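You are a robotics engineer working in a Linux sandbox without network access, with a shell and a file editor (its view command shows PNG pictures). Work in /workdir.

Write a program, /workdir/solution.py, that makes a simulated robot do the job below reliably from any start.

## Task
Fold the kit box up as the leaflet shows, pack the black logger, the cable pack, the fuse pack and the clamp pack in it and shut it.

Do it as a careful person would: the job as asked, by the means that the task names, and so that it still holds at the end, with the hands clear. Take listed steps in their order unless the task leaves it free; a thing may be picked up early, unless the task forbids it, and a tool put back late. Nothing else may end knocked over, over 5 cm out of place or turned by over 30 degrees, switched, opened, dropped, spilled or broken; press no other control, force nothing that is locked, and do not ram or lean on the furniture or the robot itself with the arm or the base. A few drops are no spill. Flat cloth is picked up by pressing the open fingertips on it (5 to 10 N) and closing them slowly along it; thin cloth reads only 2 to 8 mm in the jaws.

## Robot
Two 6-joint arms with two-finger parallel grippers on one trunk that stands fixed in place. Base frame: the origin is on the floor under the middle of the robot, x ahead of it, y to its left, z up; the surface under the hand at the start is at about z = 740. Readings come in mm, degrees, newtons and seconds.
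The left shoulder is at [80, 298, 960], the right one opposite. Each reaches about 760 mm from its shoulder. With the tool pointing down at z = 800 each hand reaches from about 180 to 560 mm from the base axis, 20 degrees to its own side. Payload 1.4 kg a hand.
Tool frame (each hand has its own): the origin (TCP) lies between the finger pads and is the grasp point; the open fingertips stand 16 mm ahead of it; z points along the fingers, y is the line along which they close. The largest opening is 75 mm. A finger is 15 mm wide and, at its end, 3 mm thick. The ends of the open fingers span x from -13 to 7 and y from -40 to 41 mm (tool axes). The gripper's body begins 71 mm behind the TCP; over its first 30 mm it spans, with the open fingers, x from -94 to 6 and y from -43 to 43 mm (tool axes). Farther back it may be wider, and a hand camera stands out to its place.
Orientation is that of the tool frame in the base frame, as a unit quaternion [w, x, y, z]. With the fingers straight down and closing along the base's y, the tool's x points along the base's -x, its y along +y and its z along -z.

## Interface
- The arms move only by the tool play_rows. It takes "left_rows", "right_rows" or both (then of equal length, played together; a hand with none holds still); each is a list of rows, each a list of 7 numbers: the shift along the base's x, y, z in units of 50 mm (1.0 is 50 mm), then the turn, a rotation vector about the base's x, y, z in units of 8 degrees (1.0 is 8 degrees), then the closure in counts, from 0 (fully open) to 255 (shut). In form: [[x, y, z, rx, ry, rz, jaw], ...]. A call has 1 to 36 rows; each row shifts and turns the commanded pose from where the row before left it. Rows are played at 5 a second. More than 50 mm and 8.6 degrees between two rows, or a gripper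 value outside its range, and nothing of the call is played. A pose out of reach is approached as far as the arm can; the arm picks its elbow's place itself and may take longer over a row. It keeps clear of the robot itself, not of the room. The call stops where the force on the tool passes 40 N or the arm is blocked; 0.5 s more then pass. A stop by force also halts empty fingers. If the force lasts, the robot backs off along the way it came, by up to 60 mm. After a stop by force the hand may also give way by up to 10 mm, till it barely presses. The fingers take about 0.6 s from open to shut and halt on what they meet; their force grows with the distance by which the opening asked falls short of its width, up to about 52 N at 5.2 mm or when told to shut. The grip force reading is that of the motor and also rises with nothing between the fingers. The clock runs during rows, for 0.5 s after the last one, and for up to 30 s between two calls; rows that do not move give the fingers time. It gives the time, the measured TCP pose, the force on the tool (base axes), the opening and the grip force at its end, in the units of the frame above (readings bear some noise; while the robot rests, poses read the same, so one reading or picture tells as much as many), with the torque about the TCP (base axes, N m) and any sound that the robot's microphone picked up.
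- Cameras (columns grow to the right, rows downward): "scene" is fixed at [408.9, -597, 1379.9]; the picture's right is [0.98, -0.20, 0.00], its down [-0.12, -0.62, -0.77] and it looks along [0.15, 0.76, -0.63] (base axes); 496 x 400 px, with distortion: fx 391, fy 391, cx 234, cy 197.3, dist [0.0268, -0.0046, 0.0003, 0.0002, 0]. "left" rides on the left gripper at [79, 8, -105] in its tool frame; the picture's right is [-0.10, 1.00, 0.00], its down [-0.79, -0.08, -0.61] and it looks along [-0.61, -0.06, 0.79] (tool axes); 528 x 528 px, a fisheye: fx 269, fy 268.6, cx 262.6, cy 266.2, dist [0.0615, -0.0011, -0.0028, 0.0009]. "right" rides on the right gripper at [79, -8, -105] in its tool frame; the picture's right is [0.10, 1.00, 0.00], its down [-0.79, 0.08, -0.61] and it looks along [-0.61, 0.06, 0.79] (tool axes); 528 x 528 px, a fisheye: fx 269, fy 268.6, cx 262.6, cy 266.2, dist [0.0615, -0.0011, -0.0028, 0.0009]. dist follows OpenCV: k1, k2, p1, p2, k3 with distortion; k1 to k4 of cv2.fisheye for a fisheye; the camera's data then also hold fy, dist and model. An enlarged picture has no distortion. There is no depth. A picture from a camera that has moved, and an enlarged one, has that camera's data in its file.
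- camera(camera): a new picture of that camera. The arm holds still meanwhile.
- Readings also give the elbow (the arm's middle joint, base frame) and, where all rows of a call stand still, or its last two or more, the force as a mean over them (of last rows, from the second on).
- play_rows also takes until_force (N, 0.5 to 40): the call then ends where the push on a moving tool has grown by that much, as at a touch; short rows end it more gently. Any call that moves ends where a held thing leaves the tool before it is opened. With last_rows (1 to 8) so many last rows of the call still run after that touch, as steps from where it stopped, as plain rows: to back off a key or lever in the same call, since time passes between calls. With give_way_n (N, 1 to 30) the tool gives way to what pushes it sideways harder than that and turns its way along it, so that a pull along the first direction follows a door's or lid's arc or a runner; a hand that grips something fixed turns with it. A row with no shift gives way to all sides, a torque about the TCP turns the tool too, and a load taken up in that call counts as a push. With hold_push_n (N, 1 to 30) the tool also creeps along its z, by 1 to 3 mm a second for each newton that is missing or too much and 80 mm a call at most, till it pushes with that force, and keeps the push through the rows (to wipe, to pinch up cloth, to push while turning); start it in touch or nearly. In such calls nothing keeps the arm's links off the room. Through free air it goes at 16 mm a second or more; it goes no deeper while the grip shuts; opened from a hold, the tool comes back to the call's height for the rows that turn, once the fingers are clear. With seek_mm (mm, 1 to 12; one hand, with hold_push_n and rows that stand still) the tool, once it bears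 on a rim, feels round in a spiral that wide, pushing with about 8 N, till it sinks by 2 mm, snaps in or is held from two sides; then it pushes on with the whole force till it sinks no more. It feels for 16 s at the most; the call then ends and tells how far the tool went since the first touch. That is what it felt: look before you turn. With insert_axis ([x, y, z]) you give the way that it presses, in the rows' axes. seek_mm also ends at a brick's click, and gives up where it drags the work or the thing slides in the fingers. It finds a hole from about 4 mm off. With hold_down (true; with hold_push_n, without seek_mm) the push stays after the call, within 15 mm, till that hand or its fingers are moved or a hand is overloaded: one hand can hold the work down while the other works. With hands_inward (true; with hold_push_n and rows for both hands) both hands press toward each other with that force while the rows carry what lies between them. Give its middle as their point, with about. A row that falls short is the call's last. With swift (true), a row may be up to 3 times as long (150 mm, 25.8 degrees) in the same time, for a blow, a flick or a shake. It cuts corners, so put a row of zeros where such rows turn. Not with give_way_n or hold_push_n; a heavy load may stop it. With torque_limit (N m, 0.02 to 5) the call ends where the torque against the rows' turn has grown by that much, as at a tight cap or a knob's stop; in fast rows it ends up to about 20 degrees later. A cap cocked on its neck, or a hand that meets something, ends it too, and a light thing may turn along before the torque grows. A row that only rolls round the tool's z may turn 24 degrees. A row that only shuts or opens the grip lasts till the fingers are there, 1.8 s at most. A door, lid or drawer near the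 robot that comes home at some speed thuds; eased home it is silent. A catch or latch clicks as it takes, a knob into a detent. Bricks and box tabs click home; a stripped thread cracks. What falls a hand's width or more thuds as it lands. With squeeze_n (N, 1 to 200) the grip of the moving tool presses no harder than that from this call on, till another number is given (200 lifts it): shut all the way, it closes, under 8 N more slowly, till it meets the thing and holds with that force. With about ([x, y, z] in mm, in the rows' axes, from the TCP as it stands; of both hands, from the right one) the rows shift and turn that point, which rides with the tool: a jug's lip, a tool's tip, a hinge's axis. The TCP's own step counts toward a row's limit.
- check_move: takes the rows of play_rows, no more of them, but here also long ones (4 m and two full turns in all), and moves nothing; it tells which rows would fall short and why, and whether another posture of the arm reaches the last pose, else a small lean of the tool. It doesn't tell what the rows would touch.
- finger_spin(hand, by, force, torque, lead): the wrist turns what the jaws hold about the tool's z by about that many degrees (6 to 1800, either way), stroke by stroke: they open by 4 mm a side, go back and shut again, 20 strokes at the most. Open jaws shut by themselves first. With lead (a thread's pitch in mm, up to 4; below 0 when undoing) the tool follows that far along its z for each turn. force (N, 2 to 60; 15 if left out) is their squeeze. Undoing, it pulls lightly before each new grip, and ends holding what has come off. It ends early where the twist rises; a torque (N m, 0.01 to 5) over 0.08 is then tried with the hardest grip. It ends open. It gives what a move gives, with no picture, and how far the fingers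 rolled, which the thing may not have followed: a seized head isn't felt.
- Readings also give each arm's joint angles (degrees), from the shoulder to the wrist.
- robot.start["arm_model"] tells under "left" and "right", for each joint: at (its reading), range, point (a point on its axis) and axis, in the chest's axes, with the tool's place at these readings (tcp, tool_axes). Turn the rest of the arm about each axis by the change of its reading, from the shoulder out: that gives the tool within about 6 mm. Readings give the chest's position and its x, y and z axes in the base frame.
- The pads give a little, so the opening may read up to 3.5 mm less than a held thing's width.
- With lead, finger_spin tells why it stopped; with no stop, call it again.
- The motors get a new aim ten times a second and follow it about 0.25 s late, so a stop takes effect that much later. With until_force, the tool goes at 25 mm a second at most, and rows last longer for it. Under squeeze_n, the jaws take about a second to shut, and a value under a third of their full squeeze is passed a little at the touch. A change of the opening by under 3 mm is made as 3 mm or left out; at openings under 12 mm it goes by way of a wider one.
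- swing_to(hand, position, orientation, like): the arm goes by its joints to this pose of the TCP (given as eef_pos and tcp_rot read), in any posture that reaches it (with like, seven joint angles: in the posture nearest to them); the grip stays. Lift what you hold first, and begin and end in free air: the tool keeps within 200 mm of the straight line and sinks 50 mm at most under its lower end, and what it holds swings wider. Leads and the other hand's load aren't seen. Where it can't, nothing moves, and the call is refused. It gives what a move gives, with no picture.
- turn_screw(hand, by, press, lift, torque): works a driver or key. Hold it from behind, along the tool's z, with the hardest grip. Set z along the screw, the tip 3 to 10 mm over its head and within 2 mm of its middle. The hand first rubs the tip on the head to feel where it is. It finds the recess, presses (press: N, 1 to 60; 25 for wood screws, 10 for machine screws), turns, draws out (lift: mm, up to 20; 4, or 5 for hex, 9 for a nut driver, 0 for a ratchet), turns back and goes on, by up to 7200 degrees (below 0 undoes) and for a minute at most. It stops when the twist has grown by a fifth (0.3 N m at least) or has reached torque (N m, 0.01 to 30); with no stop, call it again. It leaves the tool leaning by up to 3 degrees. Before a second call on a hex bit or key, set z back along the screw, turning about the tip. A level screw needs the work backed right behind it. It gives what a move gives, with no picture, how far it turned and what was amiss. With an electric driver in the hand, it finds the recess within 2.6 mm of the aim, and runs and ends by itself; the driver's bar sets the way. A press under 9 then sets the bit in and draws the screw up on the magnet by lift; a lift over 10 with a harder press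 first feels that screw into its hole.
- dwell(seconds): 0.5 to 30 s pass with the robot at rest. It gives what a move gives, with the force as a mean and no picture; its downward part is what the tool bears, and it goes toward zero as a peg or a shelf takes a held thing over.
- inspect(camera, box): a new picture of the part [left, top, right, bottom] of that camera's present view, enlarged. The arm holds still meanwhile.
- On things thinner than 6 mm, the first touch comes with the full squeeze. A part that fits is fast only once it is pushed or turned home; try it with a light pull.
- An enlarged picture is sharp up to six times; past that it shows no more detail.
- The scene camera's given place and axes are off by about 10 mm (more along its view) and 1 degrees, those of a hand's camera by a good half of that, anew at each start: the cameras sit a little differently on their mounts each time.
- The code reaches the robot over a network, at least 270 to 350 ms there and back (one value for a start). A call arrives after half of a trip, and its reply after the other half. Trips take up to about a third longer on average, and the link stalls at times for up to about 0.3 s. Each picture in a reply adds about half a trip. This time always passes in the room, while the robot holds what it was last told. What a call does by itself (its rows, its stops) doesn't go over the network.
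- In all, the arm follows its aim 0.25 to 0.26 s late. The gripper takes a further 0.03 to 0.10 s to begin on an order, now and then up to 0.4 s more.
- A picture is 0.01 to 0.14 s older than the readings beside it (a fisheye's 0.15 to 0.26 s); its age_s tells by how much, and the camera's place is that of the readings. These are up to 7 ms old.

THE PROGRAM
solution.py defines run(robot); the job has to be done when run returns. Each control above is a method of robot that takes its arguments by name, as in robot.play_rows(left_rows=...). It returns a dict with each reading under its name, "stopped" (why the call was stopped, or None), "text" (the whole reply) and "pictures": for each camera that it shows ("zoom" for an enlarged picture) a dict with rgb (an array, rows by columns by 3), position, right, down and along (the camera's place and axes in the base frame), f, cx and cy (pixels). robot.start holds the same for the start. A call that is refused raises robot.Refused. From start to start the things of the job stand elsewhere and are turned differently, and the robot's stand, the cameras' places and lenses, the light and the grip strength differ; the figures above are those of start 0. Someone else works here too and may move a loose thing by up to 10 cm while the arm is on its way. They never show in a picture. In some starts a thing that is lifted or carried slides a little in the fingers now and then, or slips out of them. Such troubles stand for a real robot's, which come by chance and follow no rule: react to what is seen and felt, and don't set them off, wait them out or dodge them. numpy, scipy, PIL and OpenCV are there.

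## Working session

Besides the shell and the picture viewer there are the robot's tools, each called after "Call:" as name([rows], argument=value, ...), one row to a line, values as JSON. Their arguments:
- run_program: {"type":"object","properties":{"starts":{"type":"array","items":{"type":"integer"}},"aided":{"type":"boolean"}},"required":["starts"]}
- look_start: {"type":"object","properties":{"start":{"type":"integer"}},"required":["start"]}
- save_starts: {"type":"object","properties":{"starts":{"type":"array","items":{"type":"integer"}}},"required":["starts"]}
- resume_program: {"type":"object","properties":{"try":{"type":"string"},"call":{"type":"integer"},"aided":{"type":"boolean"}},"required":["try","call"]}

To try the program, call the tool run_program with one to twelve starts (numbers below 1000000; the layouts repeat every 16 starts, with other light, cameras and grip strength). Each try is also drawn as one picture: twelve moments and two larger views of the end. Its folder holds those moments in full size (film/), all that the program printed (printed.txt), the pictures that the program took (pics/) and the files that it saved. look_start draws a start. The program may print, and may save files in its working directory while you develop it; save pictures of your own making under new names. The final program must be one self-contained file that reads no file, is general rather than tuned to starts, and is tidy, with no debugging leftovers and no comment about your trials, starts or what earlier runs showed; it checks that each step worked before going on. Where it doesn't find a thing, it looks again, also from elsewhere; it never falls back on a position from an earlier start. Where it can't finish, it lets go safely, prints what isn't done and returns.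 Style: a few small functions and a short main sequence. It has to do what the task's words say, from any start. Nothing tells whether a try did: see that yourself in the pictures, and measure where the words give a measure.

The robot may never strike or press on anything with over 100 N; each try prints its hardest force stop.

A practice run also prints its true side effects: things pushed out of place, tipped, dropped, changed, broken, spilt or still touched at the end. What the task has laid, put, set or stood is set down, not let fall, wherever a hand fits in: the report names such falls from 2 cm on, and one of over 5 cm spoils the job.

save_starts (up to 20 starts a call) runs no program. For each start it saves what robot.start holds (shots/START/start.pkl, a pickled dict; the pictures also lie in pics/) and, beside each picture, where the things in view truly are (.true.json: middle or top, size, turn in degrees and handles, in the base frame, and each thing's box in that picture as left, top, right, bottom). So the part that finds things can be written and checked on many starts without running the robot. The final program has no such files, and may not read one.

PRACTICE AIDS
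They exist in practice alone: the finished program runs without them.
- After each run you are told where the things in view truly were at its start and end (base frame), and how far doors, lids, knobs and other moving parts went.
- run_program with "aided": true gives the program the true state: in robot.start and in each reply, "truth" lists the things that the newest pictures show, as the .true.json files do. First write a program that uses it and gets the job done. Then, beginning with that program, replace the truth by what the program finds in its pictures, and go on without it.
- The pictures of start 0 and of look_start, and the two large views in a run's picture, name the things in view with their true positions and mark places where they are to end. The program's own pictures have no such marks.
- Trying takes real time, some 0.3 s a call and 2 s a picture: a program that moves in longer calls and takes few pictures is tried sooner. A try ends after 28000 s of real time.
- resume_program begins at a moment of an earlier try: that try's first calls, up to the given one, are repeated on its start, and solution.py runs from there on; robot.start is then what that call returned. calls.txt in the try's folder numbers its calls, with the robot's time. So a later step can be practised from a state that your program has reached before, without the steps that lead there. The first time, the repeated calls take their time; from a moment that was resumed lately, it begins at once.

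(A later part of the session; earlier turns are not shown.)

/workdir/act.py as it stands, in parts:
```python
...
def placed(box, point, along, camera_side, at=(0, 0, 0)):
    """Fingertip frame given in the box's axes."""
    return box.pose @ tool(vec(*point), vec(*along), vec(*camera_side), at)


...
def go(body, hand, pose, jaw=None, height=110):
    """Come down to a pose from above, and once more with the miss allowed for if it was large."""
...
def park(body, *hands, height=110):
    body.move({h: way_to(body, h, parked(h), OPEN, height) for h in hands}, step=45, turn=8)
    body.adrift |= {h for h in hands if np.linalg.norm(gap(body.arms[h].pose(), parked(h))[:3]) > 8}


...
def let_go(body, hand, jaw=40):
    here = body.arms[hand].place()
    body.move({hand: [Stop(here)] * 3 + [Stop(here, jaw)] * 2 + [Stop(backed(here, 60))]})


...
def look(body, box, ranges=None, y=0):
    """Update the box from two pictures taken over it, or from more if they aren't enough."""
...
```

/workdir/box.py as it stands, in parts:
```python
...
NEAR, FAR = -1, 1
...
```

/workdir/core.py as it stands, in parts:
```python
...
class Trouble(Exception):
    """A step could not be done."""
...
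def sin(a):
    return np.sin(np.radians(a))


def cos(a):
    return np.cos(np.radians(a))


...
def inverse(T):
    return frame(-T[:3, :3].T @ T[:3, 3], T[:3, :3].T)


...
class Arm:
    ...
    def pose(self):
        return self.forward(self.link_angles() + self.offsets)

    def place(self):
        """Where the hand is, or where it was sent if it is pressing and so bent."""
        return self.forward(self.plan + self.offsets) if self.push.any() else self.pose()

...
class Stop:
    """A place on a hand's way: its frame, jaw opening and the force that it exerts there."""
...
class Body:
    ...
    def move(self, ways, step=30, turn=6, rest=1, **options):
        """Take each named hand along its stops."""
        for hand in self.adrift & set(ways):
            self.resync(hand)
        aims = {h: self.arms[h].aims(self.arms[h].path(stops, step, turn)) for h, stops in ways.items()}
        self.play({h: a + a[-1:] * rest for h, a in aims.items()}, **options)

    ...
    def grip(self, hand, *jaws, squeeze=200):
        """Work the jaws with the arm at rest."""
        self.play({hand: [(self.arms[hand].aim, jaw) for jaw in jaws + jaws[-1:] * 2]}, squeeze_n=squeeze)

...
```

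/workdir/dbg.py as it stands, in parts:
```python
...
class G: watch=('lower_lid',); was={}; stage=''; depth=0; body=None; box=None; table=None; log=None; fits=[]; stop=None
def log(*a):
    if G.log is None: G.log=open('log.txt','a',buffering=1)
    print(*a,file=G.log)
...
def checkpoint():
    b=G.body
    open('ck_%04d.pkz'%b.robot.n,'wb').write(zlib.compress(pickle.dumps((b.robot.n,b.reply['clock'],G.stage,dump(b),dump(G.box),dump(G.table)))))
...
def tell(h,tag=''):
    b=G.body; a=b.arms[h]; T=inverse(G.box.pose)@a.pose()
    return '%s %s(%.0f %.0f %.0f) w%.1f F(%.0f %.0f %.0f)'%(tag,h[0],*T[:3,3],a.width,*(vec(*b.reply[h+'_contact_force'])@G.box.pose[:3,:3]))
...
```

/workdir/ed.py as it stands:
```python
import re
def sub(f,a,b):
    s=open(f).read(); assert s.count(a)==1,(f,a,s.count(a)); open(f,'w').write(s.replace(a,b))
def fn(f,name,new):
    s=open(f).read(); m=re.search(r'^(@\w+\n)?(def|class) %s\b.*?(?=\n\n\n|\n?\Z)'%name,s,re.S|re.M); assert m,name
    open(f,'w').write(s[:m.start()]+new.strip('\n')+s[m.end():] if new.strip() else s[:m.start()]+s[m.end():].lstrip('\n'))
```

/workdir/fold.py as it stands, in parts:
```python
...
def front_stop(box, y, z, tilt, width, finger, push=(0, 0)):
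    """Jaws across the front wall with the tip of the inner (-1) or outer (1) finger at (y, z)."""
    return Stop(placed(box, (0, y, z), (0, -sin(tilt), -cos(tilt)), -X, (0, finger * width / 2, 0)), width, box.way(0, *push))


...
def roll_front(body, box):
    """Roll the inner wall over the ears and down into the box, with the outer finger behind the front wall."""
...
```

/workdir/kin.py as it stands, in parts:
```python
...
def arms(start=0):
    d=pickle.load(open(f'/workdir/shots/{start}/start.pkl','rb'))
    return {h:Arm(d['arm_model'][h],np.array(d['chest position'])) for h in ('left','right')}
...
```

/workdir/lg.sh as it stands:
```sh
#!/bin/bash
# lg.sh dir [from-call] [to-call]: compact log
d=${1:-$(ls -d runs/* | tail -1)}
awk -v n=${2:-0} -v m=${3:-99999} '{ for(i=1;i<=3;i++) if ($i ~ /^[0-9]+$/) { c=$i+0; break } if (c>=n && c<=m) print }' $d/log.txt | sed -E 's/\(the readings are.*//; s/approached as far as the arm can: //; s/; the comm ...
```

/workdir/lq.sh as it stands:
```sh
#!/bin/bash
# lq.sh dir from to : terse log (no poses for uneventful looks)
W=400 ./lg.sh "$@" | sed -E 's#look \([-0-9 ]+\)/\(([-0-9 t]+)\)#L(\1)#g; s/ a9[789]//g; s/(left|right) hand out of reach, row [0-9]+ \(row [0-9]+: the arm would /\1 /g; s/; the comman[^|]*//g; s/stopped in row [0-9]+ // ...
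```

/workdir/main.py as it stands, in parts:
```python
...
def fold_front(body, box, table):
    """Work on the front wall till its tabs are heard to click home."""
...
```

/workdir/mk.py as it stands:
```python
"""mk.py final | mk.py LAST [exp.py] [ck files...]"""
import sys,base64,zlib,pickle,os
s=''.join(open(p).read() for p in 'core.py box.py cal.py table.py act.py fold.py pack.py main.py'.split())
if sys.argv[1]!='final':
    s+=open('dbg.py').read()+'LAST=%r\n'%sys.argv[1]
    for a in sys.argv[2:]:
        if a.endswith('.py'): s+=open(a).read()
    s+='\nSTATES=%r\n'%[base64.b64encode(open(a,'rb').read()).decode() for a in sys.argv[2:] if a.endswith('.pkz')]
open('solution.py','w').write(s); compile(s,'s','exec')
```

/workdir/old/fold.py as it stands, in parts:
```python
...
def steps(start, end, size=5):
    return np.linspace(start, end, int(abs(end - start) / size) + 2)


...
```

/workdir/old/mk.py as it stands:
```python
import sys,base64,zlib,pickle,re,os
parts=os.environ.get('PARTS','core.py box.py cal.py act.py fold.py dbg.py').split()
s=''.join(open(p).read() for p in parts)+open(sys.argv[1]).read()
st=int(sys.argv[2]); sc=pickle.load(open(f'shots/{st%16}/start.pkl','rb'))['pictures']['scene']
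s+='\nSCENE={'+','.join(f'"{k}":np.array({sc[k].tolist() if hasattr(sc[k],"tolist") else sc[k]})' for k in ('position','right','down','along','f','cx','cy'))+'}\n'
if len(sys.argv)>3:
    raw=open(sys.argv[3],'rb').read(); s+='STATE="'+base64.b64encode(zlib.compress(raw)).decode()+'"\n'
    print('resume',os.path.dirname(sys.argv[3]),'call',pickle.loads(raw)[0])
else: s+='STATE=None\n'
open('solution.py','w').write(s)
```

View /workdir/v/a.png

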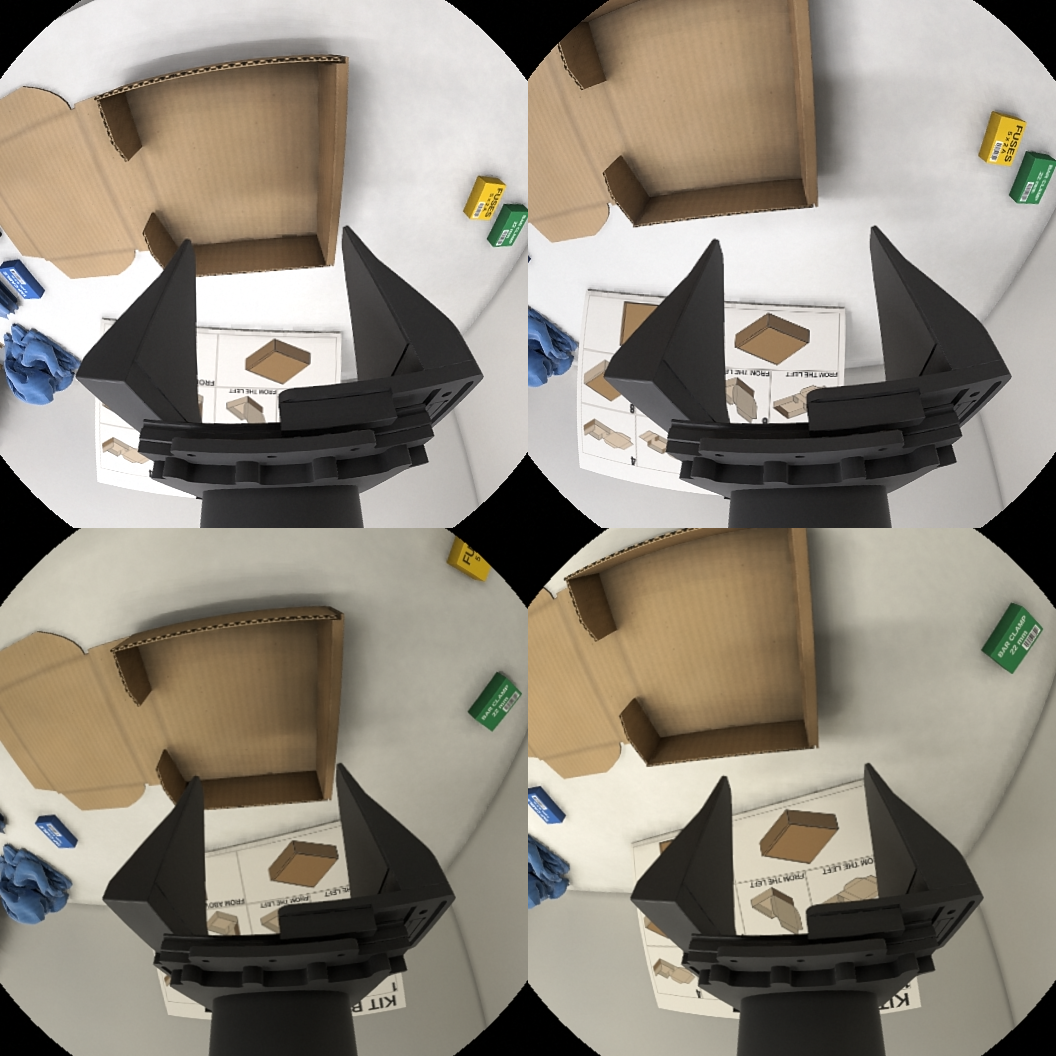

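```bash
cd /workdir && cat > e1.py <<'E'
def ft(tag):
    T=G.body.robot.truth; G.body.robot.camera(camera='scene')
    a=G.body.arms['left']; R=(inverse(G.box.pose)@a.pose())[:3,:3]
    log(tell('left',tag),'lean%.1f'%np.degrees(np.arcsin(R[1,2])),'g%.0f'%G.body.reply['left_grip_force'],*['%.1f'%T[k]['now'] for k in ('front wall','wall top','inner wall')],'tilt',T['kit box']['tilt'])
def experiment(body,box,table):
    body.move({"right":[Stop(body.arms['right'].place(), push=-Z*18)]})
    roll_front(body,box); checkpoint(); log('CK',body.robot.n); ft('rolled')
    def stop(lean, force, width=0):
        return Stop(placed(box, (0, 83, 19), (0, sin(lean), -cos(lean)), -X), width, -Z * force)
    body.move({"left": [Stop(body.arms["left"].place(), 24)] * 2 + [stop(0, 0, 24)] * 3}); ft('up')
    body.move({"left": [stop(0, 1)] * 7}, squeeze_n=25); ft('shut')
    body.move({"left": [stop(0, 8)]}, rest=2); ft('push')
    for a in (4,8,11,14,17):
        body.move({"left": [stop(a, 8)]}, rest=2); ft('lean%d'%a)
    body.move({"left": [stop(3, 1)]}); ft('back')
    let_go(body,'left'); ft('free')
E
python3 mk.py front e1.py runs/104_start9/ck_0228.pkz && echo BUILT
```

```text
BUILT
```

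Call:
resume_program(try="runs/104_start9", call=228, aided=true)

```text
start 9: the program ran to its end; ended at 678 s after 28 calls; force stops 0; side effects: kit box right side is still touched; picture: runs/105_start9/film.png
truly, at the start (base frame, mm): kit box middle [352.0, 188.0, 741.0], turned 173.0 degrees; black logger middle [377.0, -212.0, 749.0], turned -164.0 degrees; kit box inside top [352.0, 186.0, 743.0], turned 173.0 degrees; cable pack middle [495.0, -160.0, 749.0], turned 111.0 degrees; fuse pack middle [430.0, 445.0, 748.0], turned -4.0 degrees; clamp pack middle [474.0, 512.0, 749.0], turned -1.0 degrees; kit box right lid wing middle [221.0, -19.0, 741.0], turned to 0.0 degrees (shut 90.0, open 0.0); kit box lid middle [327.0, -28.0, 741.0], turned to 0.0 degrees (shut 90.0, open 0.0); kit box lid flap middle [315.0, -129.0, 741.0], turned to 0.0 degrees (shut 90.0, open 0.0); kit box back wall middle [339.0, 77.0, 741.0], turned to -0.0 degrees (shut 90.0, open 0.0); kit box right back ear middle [224.0, 92.0, 741.0], turned to 0.0 degrees (shut 90.0, open 0.0); kit box left lid wing middle [432.0, -43.0, 741.0], turned to 0.0 degrees (shut 90.0, open 0.0); kit box right front ear middle [250.0, 313.0, 741.0], turned to -0.0 degrees (shut 90.0, open 0.0); kit box left back ear middle [455.0, 64.0, 741.0], turned to 0.0 degrees (shut 90.0, open 0.0); kit box right side middle [237.0, 202.0, 741.0], turned to 0.0 degrees (shut 90.0, open 0.0); kit box front wall middle [366.0, 298.0, 741.0], turned to -0.0 degrees (shut 90.0, open 0.0)
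truly, at the end (base frame, mm): kit box middle [381.0, 163.0, 741.0], turned 179.0 degrees; black logger middle [375.0, -216.0, 749.0], turned -168.0 degrees; kit box inside top [381.0, 161.0, 743.0], turned 179.0 degrees; cable pack middle [491.0, -220.0, 749.0], turned 179.0 degrees; fuse pack middle [430.0, 445.0, 748.0], turned -4.0 degrees; clamp pack middle [474.0, 512.0, 749.0], turned -1.0 degrees; kit box right side middle [290.0, 164.0, 766.0], turned to 90.0 degrees (shut 90.0, open 0.0); kit box wall top middle [383.0, 246.0, 791.0], turned to 80.9 degrees (shut 90.0, open 0.0); kit box right back ear middle [316.0, 81.0, 766.0], turned to 90.5 degrees (shut 90.0, open 0.0); kit box inner wall middle [383.0, 242.0, 767.0], turned to 98.1 degrees (shut 90.0, open 0.0); kit box front wall middle [383.0, 249.0, 766.0], turned to 89.5 degrees (shut 90.0, open 0.0); kit box right front ear middle [320.0, 247.0, 766.0], turned to 89.6 degrees (shut 90.0, open 0.0); kit box left front ear middle [445.0, 245.0, 767.0], turned to 89.6 degrees (shut 90.0, open 0.0); kit box back wall middle [380.0, 51.0, 742.0], turned to 0.2 degrees (shut 90.0, open 0.0); kit box left side middle [473.0, 161.0, 766.0], turned to 88.9 degrees (shut 90.0, open 0.0); kit box left back ear middle [445.0, 73.0, 766.0], turned to 78.1 degrees (shut 90.0, open 0.0)
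truly, parts that move: kit box right lid wing turns from 90 (shut) to 0 (open) degrees: 0 at the start, 0 to 0.8 on the way, 0.7 at the end; kit box lid turns from 90 (shut) to 0 (open) degrees: 0 at the start, -1 to 0.5 on the way, 0.5 at the end; kit box lid flap turns from 90 (shut) to 0 (open) degrees: 0 at the start, 0 to 3.1 on the way, 1.3 at the end; kit box back wall turns from 90 (shut) to 0 (open) degrees: -0 at the start, -4.9 to 3.8 on the way, 0.2 at the end; kit box right back ear turns from 90 (shut) to 0 (open) degrees: 0 at the start, -4.1 to 168.5 on the way, 90.5 at the end; kit box left lid wing turns from 90 (shut) to 0 (open) degrees: 0 at the start, 0 to 0.4 on the way, 0.4 at the end; kit box right front ear turns from 90 (shut) to 0 (open) degrees: -0 at the start, -3.6 to 165.3 on the way, 89.6 at the end; kit box left back ear turns from 90 (shut) to 0 (open) degrees: 0 at the start, -22.2 to 141.8 on the way, 78.1 at the end
DONE front 256
```

```bash
cd /workdir && ls -d runs/10[4-9]* | tr '\n' ' '; echo; cat runs/105_start9/log.txt
```

```text
runs/104_start0 runs/104_start1 runs/104_start10 runs/104_start11 runs/104_start2 runs/104_start3 runs/104_start4 runs/104_start5 runs/104_start6 runs/104_start7 runs/104_start8 runs/104_start9 runs/105_start9 
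resumed 228 front
229 roll_front  /(381 163 -1) front=/90 top=/70 inner=/110 s-=/90 fe-=/90 s+=/88 fe+=/90
CK 235
rolled l(-0 84 8) w8.5 F(1 -0 0) lean-0.4 g36 90.0 70.3 109.9 tilt 0
up l(-0 82 18) w23.5 F(-1 0 -1) lean-0.4 g0 89.8 69.7 108.6 tilt 0
shut l(0 84 19) w8.8 F(0 1 1) lean0.2 g23 90.0 70.9 109.2 tilt 0
push l(1 84 19) w8.8 F(-0 1 10) lean0.2 g23 89.9 70.9 109.2 tilt 0
lean4 l(-0 85 18) w9.2 F(-3 3 7) lean3.5 g26 90.5 73.8 106.5 tilt 0
lean8 l(-1 86 18) w10.5 F(-3 5 7) lean6.6 g27 90.5 78.2 102.2 tilt 0
   TEXT 247 ['heard: click, click']
lean11 l(0 86 18) w12.2 F(-5 7 8) lean9.4 g27 90.5 80.2 100.3 tilt 0
lean14 l(-0 86 18) w13.6 F(-3 6 7) lean12.1 g28 90.5 81.1 99.4 tilt 0
lean17 l(-1 87 18) w15.6 F(-1 6 7) lean15.0 g27 90.5 82.0 98.5 tilt 0
back l(1 85 18) w9.2 F(3 0 -1) lean3.2 g25 90.5 81.7 98.7 tilt 0
free l(0 80 81) w40.1 F(-1 0 -2) lean3.2 g0 89.5 80.9 98.1 tilt 0
```

```bash
cd /workdir && python3 - <<'E'
from ed import *
fn('fold.py','roll_front','''
def roll_front(body, box):
    """Roll the inner wall over the ears and down into the box, with the outer finger behind the front wall.

    A wall that has been rolled before lies bent over already, and the outer finger has to stand it up."""
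    if box.angles["top"] + box.angles["inner"] < 30:
        finger, over, down = -1, (-3, 0), (0, -5)
        lead = [(206, 30, 18, 0), (186, 30, 18, 0), (170, 48, 16, 0), (152, 62, 8, 0), (130, 70, 0, 0), (107, 84, 10, 20),
                (87, 90, 20, 50), (72, 87, 25, 68), (68, 85, 25, 68), (68, 85, 25, 68), (59, 75, 25, 62)]
        tuck = [(54, 65, 25, 56), (53, 55, 25, 51), (54, 42, 18, 46), (57, 28, 9, 40), (60, 16, 0, 36), (60, 8, 0, 36)]
    else:
        finger, over, down = 1, (-8, 0), (-4, -4)
        lead = [(140, 24, 45, 70), (115, 26, 45, 70), (89, 32, 45, 70), (89, 34, 30, 46)]
        tuck = [(89, 30, 15, 38), (90, 22, 5, 32), (91, 14, 0, 30), (93, 8, 0, 30)]
    go(body, "left", front_stop(box, *lead[0], finger).pose, lead[0][3], 130)
    stops = [front_stop(box, *p, finger, over) for p in lead[1:]] + [front_stop(box, *p, finger, down) for p in tuck]
    body.move({"left": stops + [front_stop(box, 84, 8, 0, tuck[-1][3], 0, (0, -2))]}, step=6, turn=4)
    body.grip("left", 24, 16, 0)
    if not 6 < body.arms["left"].width < 12:
        box.angles.update(front=51, top=53, inner=60)
        raise Trouble("the inner wall did not roll in")
    box.angles.update({"front": 90, "top": 75, "inner": 105, ("side", FAR): 89})
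''')
fn('fold.py','squeeze_front','''
def squeeze_front(body, box):
    """Squeeze the double wall higher up and rock it inward till its tabs click into their slots."""
    def stop(lean, force, width=0):
        return Stop(placed(box, (0, 83, 19), (0, sin(lean), -cos(lean)), -X), width, -Z * force)

    body.move({"left": [Stop(body.arms["left"].place(), 24)] * 2 + [stop(0, 0, 24)] * 3})
    for lean in (14, 18, 18):
        body.move({"left": [stop(0, 1)] * 7}, rest=3, squeeze_n=25)
        body.move({"left": [stop(a, 8) for a in steps(0, lean, 2.5)]}, rest=3)
        if body.clicks:
            break
    body.move({"left": [stop(3, 1)]})
    let_go(body, "left")
''')
E
cat > e1.py <<'E'
def ft(tag):
    T=G.body.robot.truth; G.body.robot.camera(camera='scene')
    a=G.body.arms['left']; R=(inverse(G.box.pose)@a.pose())[:3,:3]
    log(tell('left',tag),'lean%.1f'%np.degrees(np.arcsin(R[1,2])),'g%.0f'%G.body.reply['left_grip_force'],*['%.1f'%T[k]['now'] for k in ('front wall','wall top','inner wall')],'tilt',T['kit box']['tilt'])
def experiment(body,box,table):
    body.move({"right":[Stop(body.arms['right'].place(), push=-Z*18)]})
    roll_front(body,box); ft('rolled')
    body.move({'left':[front_stop(box,y,z,0,40,0) for y,z in ((84,20),(100,40),(125,48),(135,70),(135,110))]},step=6); ft('popped')
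    park(body,'left'); let_go(body,'right'); park(body,'right')
    box.angles.update(front=51, top=53, inner=60)
    look(body, box, {"front": (0, 92), "top": (0, 92), "inner": (0, 110)}, y=60)
    G.watch=('roll_front',)
    fold_front(body,box,table)
E
python3 mk.py front e1.py runs/104_start9/ck_0228.pkz && echo BUILT
```

```text
BUILT
```

Call:
resume_program(try="runs/104_start9", call=228, aided=true)

```text
start 9: the program ran to its end; ended at 755 s after 49 calls; force stops 0; side effects: none; picture: runs/106_start9/film.png
truly, at the start (base frame, mm): kit box middle [352.0, 188.0, 741.0], turned 173.0 degrees; black logger middle [377.0, -212.0, 749.0], turned -164.0 degrees; kit box inside top [352.0, 186.0, 743.0], turned 173.0 degrees; cable pack middle [495.0, -160.0, 749.0], turned 111.0 degrees; fuse pack middle [430.0, 445.0, 748.0], turned -4.0 degrees; clamp pack middle [474.0, 512.0, 749.0], turned -1.0 degrees; kit box right lid wing middle [221.0, -19.0, 741.0], turned to 0.0 degrees (shut 90.0, open 0.0); kit box lid middle [327.0, -28.0, 741.0], turned to 0.0 degrees (shut 90.0, open 0.0); kit box lid flap middle [315.0, -129.0, 741.0], turned to 0.0 degrees (shut 90.0, open 0.0); kit box back wall middle [339.0, 77.0, 741.0], turned to -0.0 degrees (shut 90.0, open 0.0); kit box right back ear middle [224.0, 92.0, 741.0], turned to 0.0 degrees (shut 90.0, open 0.0); kit box left lid wing middle [432.0, -43.0, 741.0], turned to 0.0 degrees (shut 90.0, open 0.0); kit box right front ear middle [250.0, 313.0, 741.0], turned to -0.0 degrees (shut 90.0, open 0.0); kit box left back ear middle [455.0, 64.0, 741.0], turned to 0.0 degrees (shut 90.0, open 0.0); kit box right side middle [237.0, 202.0, 741.0], turned to 0.0 degrees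 (shut 90.0, open 0.0); kit box front wall middle [366.0, 298.0, 741.0], turned to -0.0 degrees (shut 90.0, open 0.0)
truly, at the end (base frame, mm): kit box middle [383.0, 161.0, 742.0], turned 179.0 degrees; black logger middle [375.0, -216.0, 749.0], turned -168.0 degrees; kit box inside top [383.0, 159.0, 743.0], turned 179.0 degrees; cable pack middle [491.0, -220.0, 749.0], turned 179.0 degrees; fuse pack middle [430.0, 445.0, 748.0], turned -4.0 degrees; clamp pack middle [474.0, 512.0, 749.0], turned -1.0 degrees; kit box wall top middle [385.0, 244.0, 791.0], turned to 90.0 degrees (shut 90.0, open 0.0); kit box left side middle [474.0, 158.0, 766.0], turned to 89.2 degrees (shut 90.0, open 0.0); kit box inner wall middle [385.0, 240.0, 766.0], turned to 89.2 degrees (shut 90.0, open 0.0); kit box front wall middle [385.0, 247.0, 766.0], turned to 89.4 degrees (shut 90.0, open 0.0); kit box right front ear middle [322.0, 246.0, 766.0], turned to 89.6 degrees (shut 90.0, open 0.0); kit box left back ear middle [445.0, 70.0, 766.0], turned to 78.0 degrees (shut 90.0, open 0.0); kit box right side middle [291.0, 163.0, 766.0], turned to 89.2 degrees (shut 90.0, open 0.0); kit box right back ear middle [316.0, 79.0, 766.0], turned to 90.4 degrees (shut 90.0, open 0.0); kit box back wall middle [380.0, 49.0, 742.0], turned to -0.1 degrees (shut 90.0, open 0.0); folded blue t-shirt middle [407.0, -436.0, 769.0], turned -89.0 degrees
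truly, parts that move: kit box right lid wing turns from 90 (shut) to 0 (open) degrees: 0 at the start, 0 to 0.7 on the way, 0.7 at the end; kit box lid turns from 90 (shut) to 0 (open) degrees: 0 at the start, -0.1 to 0 on the way, -0.1 at the end; kit box lid flap turns from 90 (shut) to 0 (open) degrees: 0 at the start, 0 to 1.2 on the way, 1.1 at the end; kit box back wall turns from 90 (shut) to 0 (open) degrees: -0 at the start, -0.3 to 0.2 on the way, -0.1 at the end; kit box right back ear turns from 90 (shut) to 0 (open) degrees: 0 at the start, 0 to 90.5 on the way, 90.4 at the end; kit box left lid wing turns from 90 (shut) to 0 (open) degrees: 0 at the start, 0 to 0 on the way, 0 at the end; kit box right front ear turns from 90 (shut) to 0 (open) degrees: -0 at the start, -0 to 91.8 on the way, 89.6 at the end; kit box left back ear turns from 90 (shut) to 0 (open) degrees: 0 at the start, 0 to 78.2 on the way, 78 at the end
DONE front 277
```

```bash
cd /workdir; cat runs/106_start9/log.txt; ./lq.sh runs/104_start7 0 9999 | grep -A3 '^== lid' | cut -c1-2500;  ./lq.sh runs/104_start2 0 9999 | grep  '^== lid' | cut -c1-1500
```

```text
resumed 228 front
229 roll_front  /(381 163 -1) front=/90 top=/69 inner=/111 s-=/90 fe-=/90 s+=/88 fe+=/90
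rolled l(-1 84 9) w8.5 F(2 -1 0) lean-0.5 g50 90.0 69.3 110.8 tilt 0
popped l(-1 131 112) w40.5 F(-1 -0 -2) lean-1.1 g0 51.4 53.6 60.3 tilt 0
241 look  (386 159 -2)/(381 163 -1) front=51/51 top=59/53 inner=53/60 s-=90/82 s+=89/84 fe+=88/86 a98
w2.0 246 hold_side  
248 look  (387 158 -2)/(381 163 -1) s-=90/90 a98
l[1,-10,-2] 253 roll_front  /(383 161 -2) front=/90 top=/72 inner=/109 s+=/88 fe+=/90
   TEXT 260 ['heard: click, click']
257 squeeze_front  /(383 161 -1) top=/79 inner=/100
266 look  (388 155 -2)/(382 161 -1)  a98
270 press_front  
273 look  (391 154 -2)/(383 161 -1) top=90/90 inner=90/89 fe-=90/90 a98
== lid call 340 t916|343 raise_lid|352 L(386 87 4) lid=44/43~|356 press_front|362 raise_back 96|372 L(383 113 3) top=90/89 back=42/43~ lid=52/51,97,97|379 turn_wing 1|386 L(370 83 -33) back=38/37~ lid=36/37 w+=91/90|390 press_front|397 turn_wing -1|404 L(386 84 -15) back=34/37~ w-=98/94~|414 ['the right forearm leant on something, up to 16 N', '(right hand): the arm was blocked|411 turn_flap TROUBLE w9/2|416 WD|422 L(400 114 4) back=1/2~ lid=19/18~ flap=77/80|426 press_front| 433 ['(right hand): force at 40 N|431 turn_ear right be+ TROUBLE w69/44|435 WD|441 L(414 120 8) lid=21/21~ be+=72/92| 450 ['(right hand): force at 40 N|447 turn_ear right be+ TROUBLE w72/43|452 WD| 454 ['(right hand): force at 40 N|460 L(415 120 8) lid=7/8~|464 press_front| 471 ['(right hand): force at 40 N|469 turn_ear right be+ TROUBLE w69/44|473 WD|479 L(416 119 8)| 487 ['(right hand): force at 40 N|485 turn_ear right be+ TROUBLE w72/44|489 WD|495 L(418 121 8) lid=4/6~|499 press_front| 507 ['(right hand): force at 40 N|504 turn_ear right be+ TROUBLE w69/44|509 WD| 513 ['(right hand): the arm was blocked|519 L(418 121 8)| 527 ['(right hand): force at 40 N|525 turn_ear right be+ TROUBLE w72/44|529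 WD| 530 ['(right hand): the arm was blocked (hand on something outside)|537 L(419 118 8)|541 press_front| 548 ['(right hand): force at 40 N|546 turn_ear right be+ TROUBLE w69/44|550 WD| 551 ['(right hand): the arm was blocked (hand on something outside)| 556 ['(right hand): force at 40 N|562 L(420 114 8)| 571 ['(right hand): force at 40 N|568 turn_ear right be+ TROUBLE w72/44|573 WD| 574 ['(right hand): the arm was blocked|581 L(421 114 8)|585 press_front| 593 ['(right hand): force at 40 N|590 turn_ear right be+ TROUBLE w72/44|595 WD| 597 ['(right hand): the arm was blocked (hand on something outside)| 601 ['(right hand): the arm was blocked|607 L(422 110 8)|STOPPED the lid would not fold|611 WD|
== lid call 252 t706|254 raise_lid|263 L(385 71 2) lid=44/43~|267 press_front|274 raise_back 96|284 L(383 95 1) back=41/43~ lid=53/52|292 turn_wing 1|299 L(369 64 -33) back=28/28~ lid=42/43~ flap=0/-6 w+=97/96|303 press_front|310 turn_wing -1|317 L(385 63 -17) back=25/29~ w-=87/89~|329 ['the right forearm leant on something, up to 5 N']| 331 ['the right forearm leant on something, up to 4 N']|325 turn_flap|333 L(393 89 0) back=8/10~ lid=35/33~ flap=83/84|337 press_front|344 turn_ear right be+| 351 ['the right forearm leant on something, up to 12 N']|352 ['the right forearm leant on something, up to 13 N']|348 turn_ear right be-|358 raise_back 85|368 L(387 93 1) back=39/38~ lid=39/40~ be-=86/90~ be+=86/89
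```

```bash
cd /workdir && for s in 0 1 3 4 5 6 8 10 11; do echo -n "st$s: "; ./lq.sh runs/104_start$s 0 9999 | grep '^== lid' | sed -E 's/L\([-0-9 t]+\)/L/g; s/[0-9]+ press_front\|//g' | cut -c1-620; done
```

```text
st0: == lid call 302 t827|304 raise_lid|313 L back=4/2~ lid=41/42~|324 raise_back 96|334 L top=90/87 back=43/43~ lid=50/51|341 turn_wing 1|348 L back=31/28~ lid=37/41~ w+=96/96|359 turn_wing -1|366 L w-=88/95~|377 ['the right forearm leant on something, up to 5 N']|374 turn_flap|381 L back=11/11~ lid=31/32~ flap=83/85|392 raise_back 85|402 L back=38/37~ lid=37/39
st1: == lid call 248 t699|251 raise_lid|260 L lid=43/43~|278 ['the left forearm leant on something, up to 5 N']|272 raise_back 96|282 L back=39/40~ lid=53/52|290 turn_wing 1|297 L back=31/39~ lid=34/36~ flap=0/-4 w+=95/96|309 turn_wing -1|316 L back=28/30~ lid=41/43~ w-=96/93~|324 turn_flap|331 L back=11/11~ lid=28/29~ flap=83/85|343 raise_back 85|353 L back=38/38~ lid=37/38
st3: == lid call 291 t779|294 raise_lid|303 L lid=43/43~|314 raise_back 96|324 L top=90/87 back=42/43~ lid=51/51|331 turn_wing 1|338 L back=30/28~ lid=36/40~ flap=0/-4 w+=93/96|348 turn_wing -1|355 L w-=85/95~|363 turn_flap|370 L back=12/12~ lid=29/30~ flap=84/85|381 raise_back 85|391 L back=38/37~ lid=37/38
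st4: == lid call 327 t890|330 raise_lid|339 L back=3/3~ lid=43/42~|351 raise_back 96|361 L back=43/42~ lid=50/50,97,97|369 turn_wing 1|376 L back=30/28~ lid=37/39~ w+=94/93|388 turn_wing -1|395 L back=27/28~ lid=41/42~ w-=86/95~|403 turn_flap|410 L back=12/13~ lid=29/28~ flap=85/85|422 raise_back 85|432 L back=36/36~ lid=36/36
st5: == lid call 278 t790|280 raise_lid|289 L back=5/4~ lid=42/42~|299 raise_back 96|309 L back=44/43~ lid=50/50|316 turn_wing 1|323 L top=90/86 back=32/30~ lid=35/38~ w+=94/95|333 turn_wing -1|340 L top=90/89 w-=84/94~|348 turn_flap|355 L back=13/13~ lid=29/30~ flap=82/84|w10.8 365 raise_back 85|375 L back=36/37~ lid=36/37
st6: == lid call 251 t723|253 raise_lid|262 L back=2/3~ lid=45/43~ a96,96,96|278 ['the left forearm leant on something, up to 5 N']|272 raise_back 96|282 L top=90/88 back=40/41~ lid=52/51 be+=84/85 a96,96,96|289 turn_wing 1|296 L back=28/26~ lid=39/41~ flap=0/-3~ be+=84/82 w+=96/96|306 turn_wing -1|313 L w-=85/94~ a96,97,97|321 turn_flap|328 L back=12/12~ lid=30/30~ flap=83/85 be+=84/79 a96,96,96|338 raise_back 85|348 L back=37/38~ lid=41/40~ be+=84/85 a96,96,96
st8: == lid call 248 t698|251 raise_lid|260 L lid=41/42~|270 raise_back 96|280 L back=17/15~ lid=41/46~|287 raise_back 96|297 L top=90/84 back=44/43~ lid=50/51 be+=85/85|307 turn_wing 1|314 L top=90/89 back=31/41~ lid=35/40~ flap=0/-4 w+=97/96|321 turn_wing -1|328 L back=25/27~ lid=42/45~ w-=88/94~ be+=85/81|339 turn_flap|346 L back=14/13~ lid=28/29~ flap=84/85|354 raise_back 85|364 L top=90/86 back=36/34 lid=35/37~ be+=85/84
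st10: == lid call 250 t690|252 raise_lid|261 L back=2/3 lid=42/41~|272 raise_back 96|282 L back=40/42~ lid=51/50 be+=83/85|289 turn_wing 1|296 L top=90/86 back=26/25~ lid=43/44~ flap=0/-4 be+=83/82 w+=96/95|311 ['right meet the other arm 4]|306 turn_wing -1 TROUBLE w9/24|313 WD|319 L back=27/28~ lid=40/40~ w-=84/94~|326 turn_flap|333 L back=10/10 lid=29/30~ flap=84/85|343 raise_back 85|353 L back=36/35 lid=34/36
st11: == lid call 285 t797|287 raise_lid|296 L lid=43/43~|306 raise_back 96|316 L back=41/43~ lid=53/52|323 turn_wing 1|330 L top=90/86 back=30/28~ lid=38/40~ w+=95/93|340 turn_wing -1|347 L lid=40/43~ w-=96/95~|354 turn_flap|361 L back=12/12~ lid=31/30~ flap=85/85|373 raise_back 85|383 L back=38/37~ lid=35/37
```

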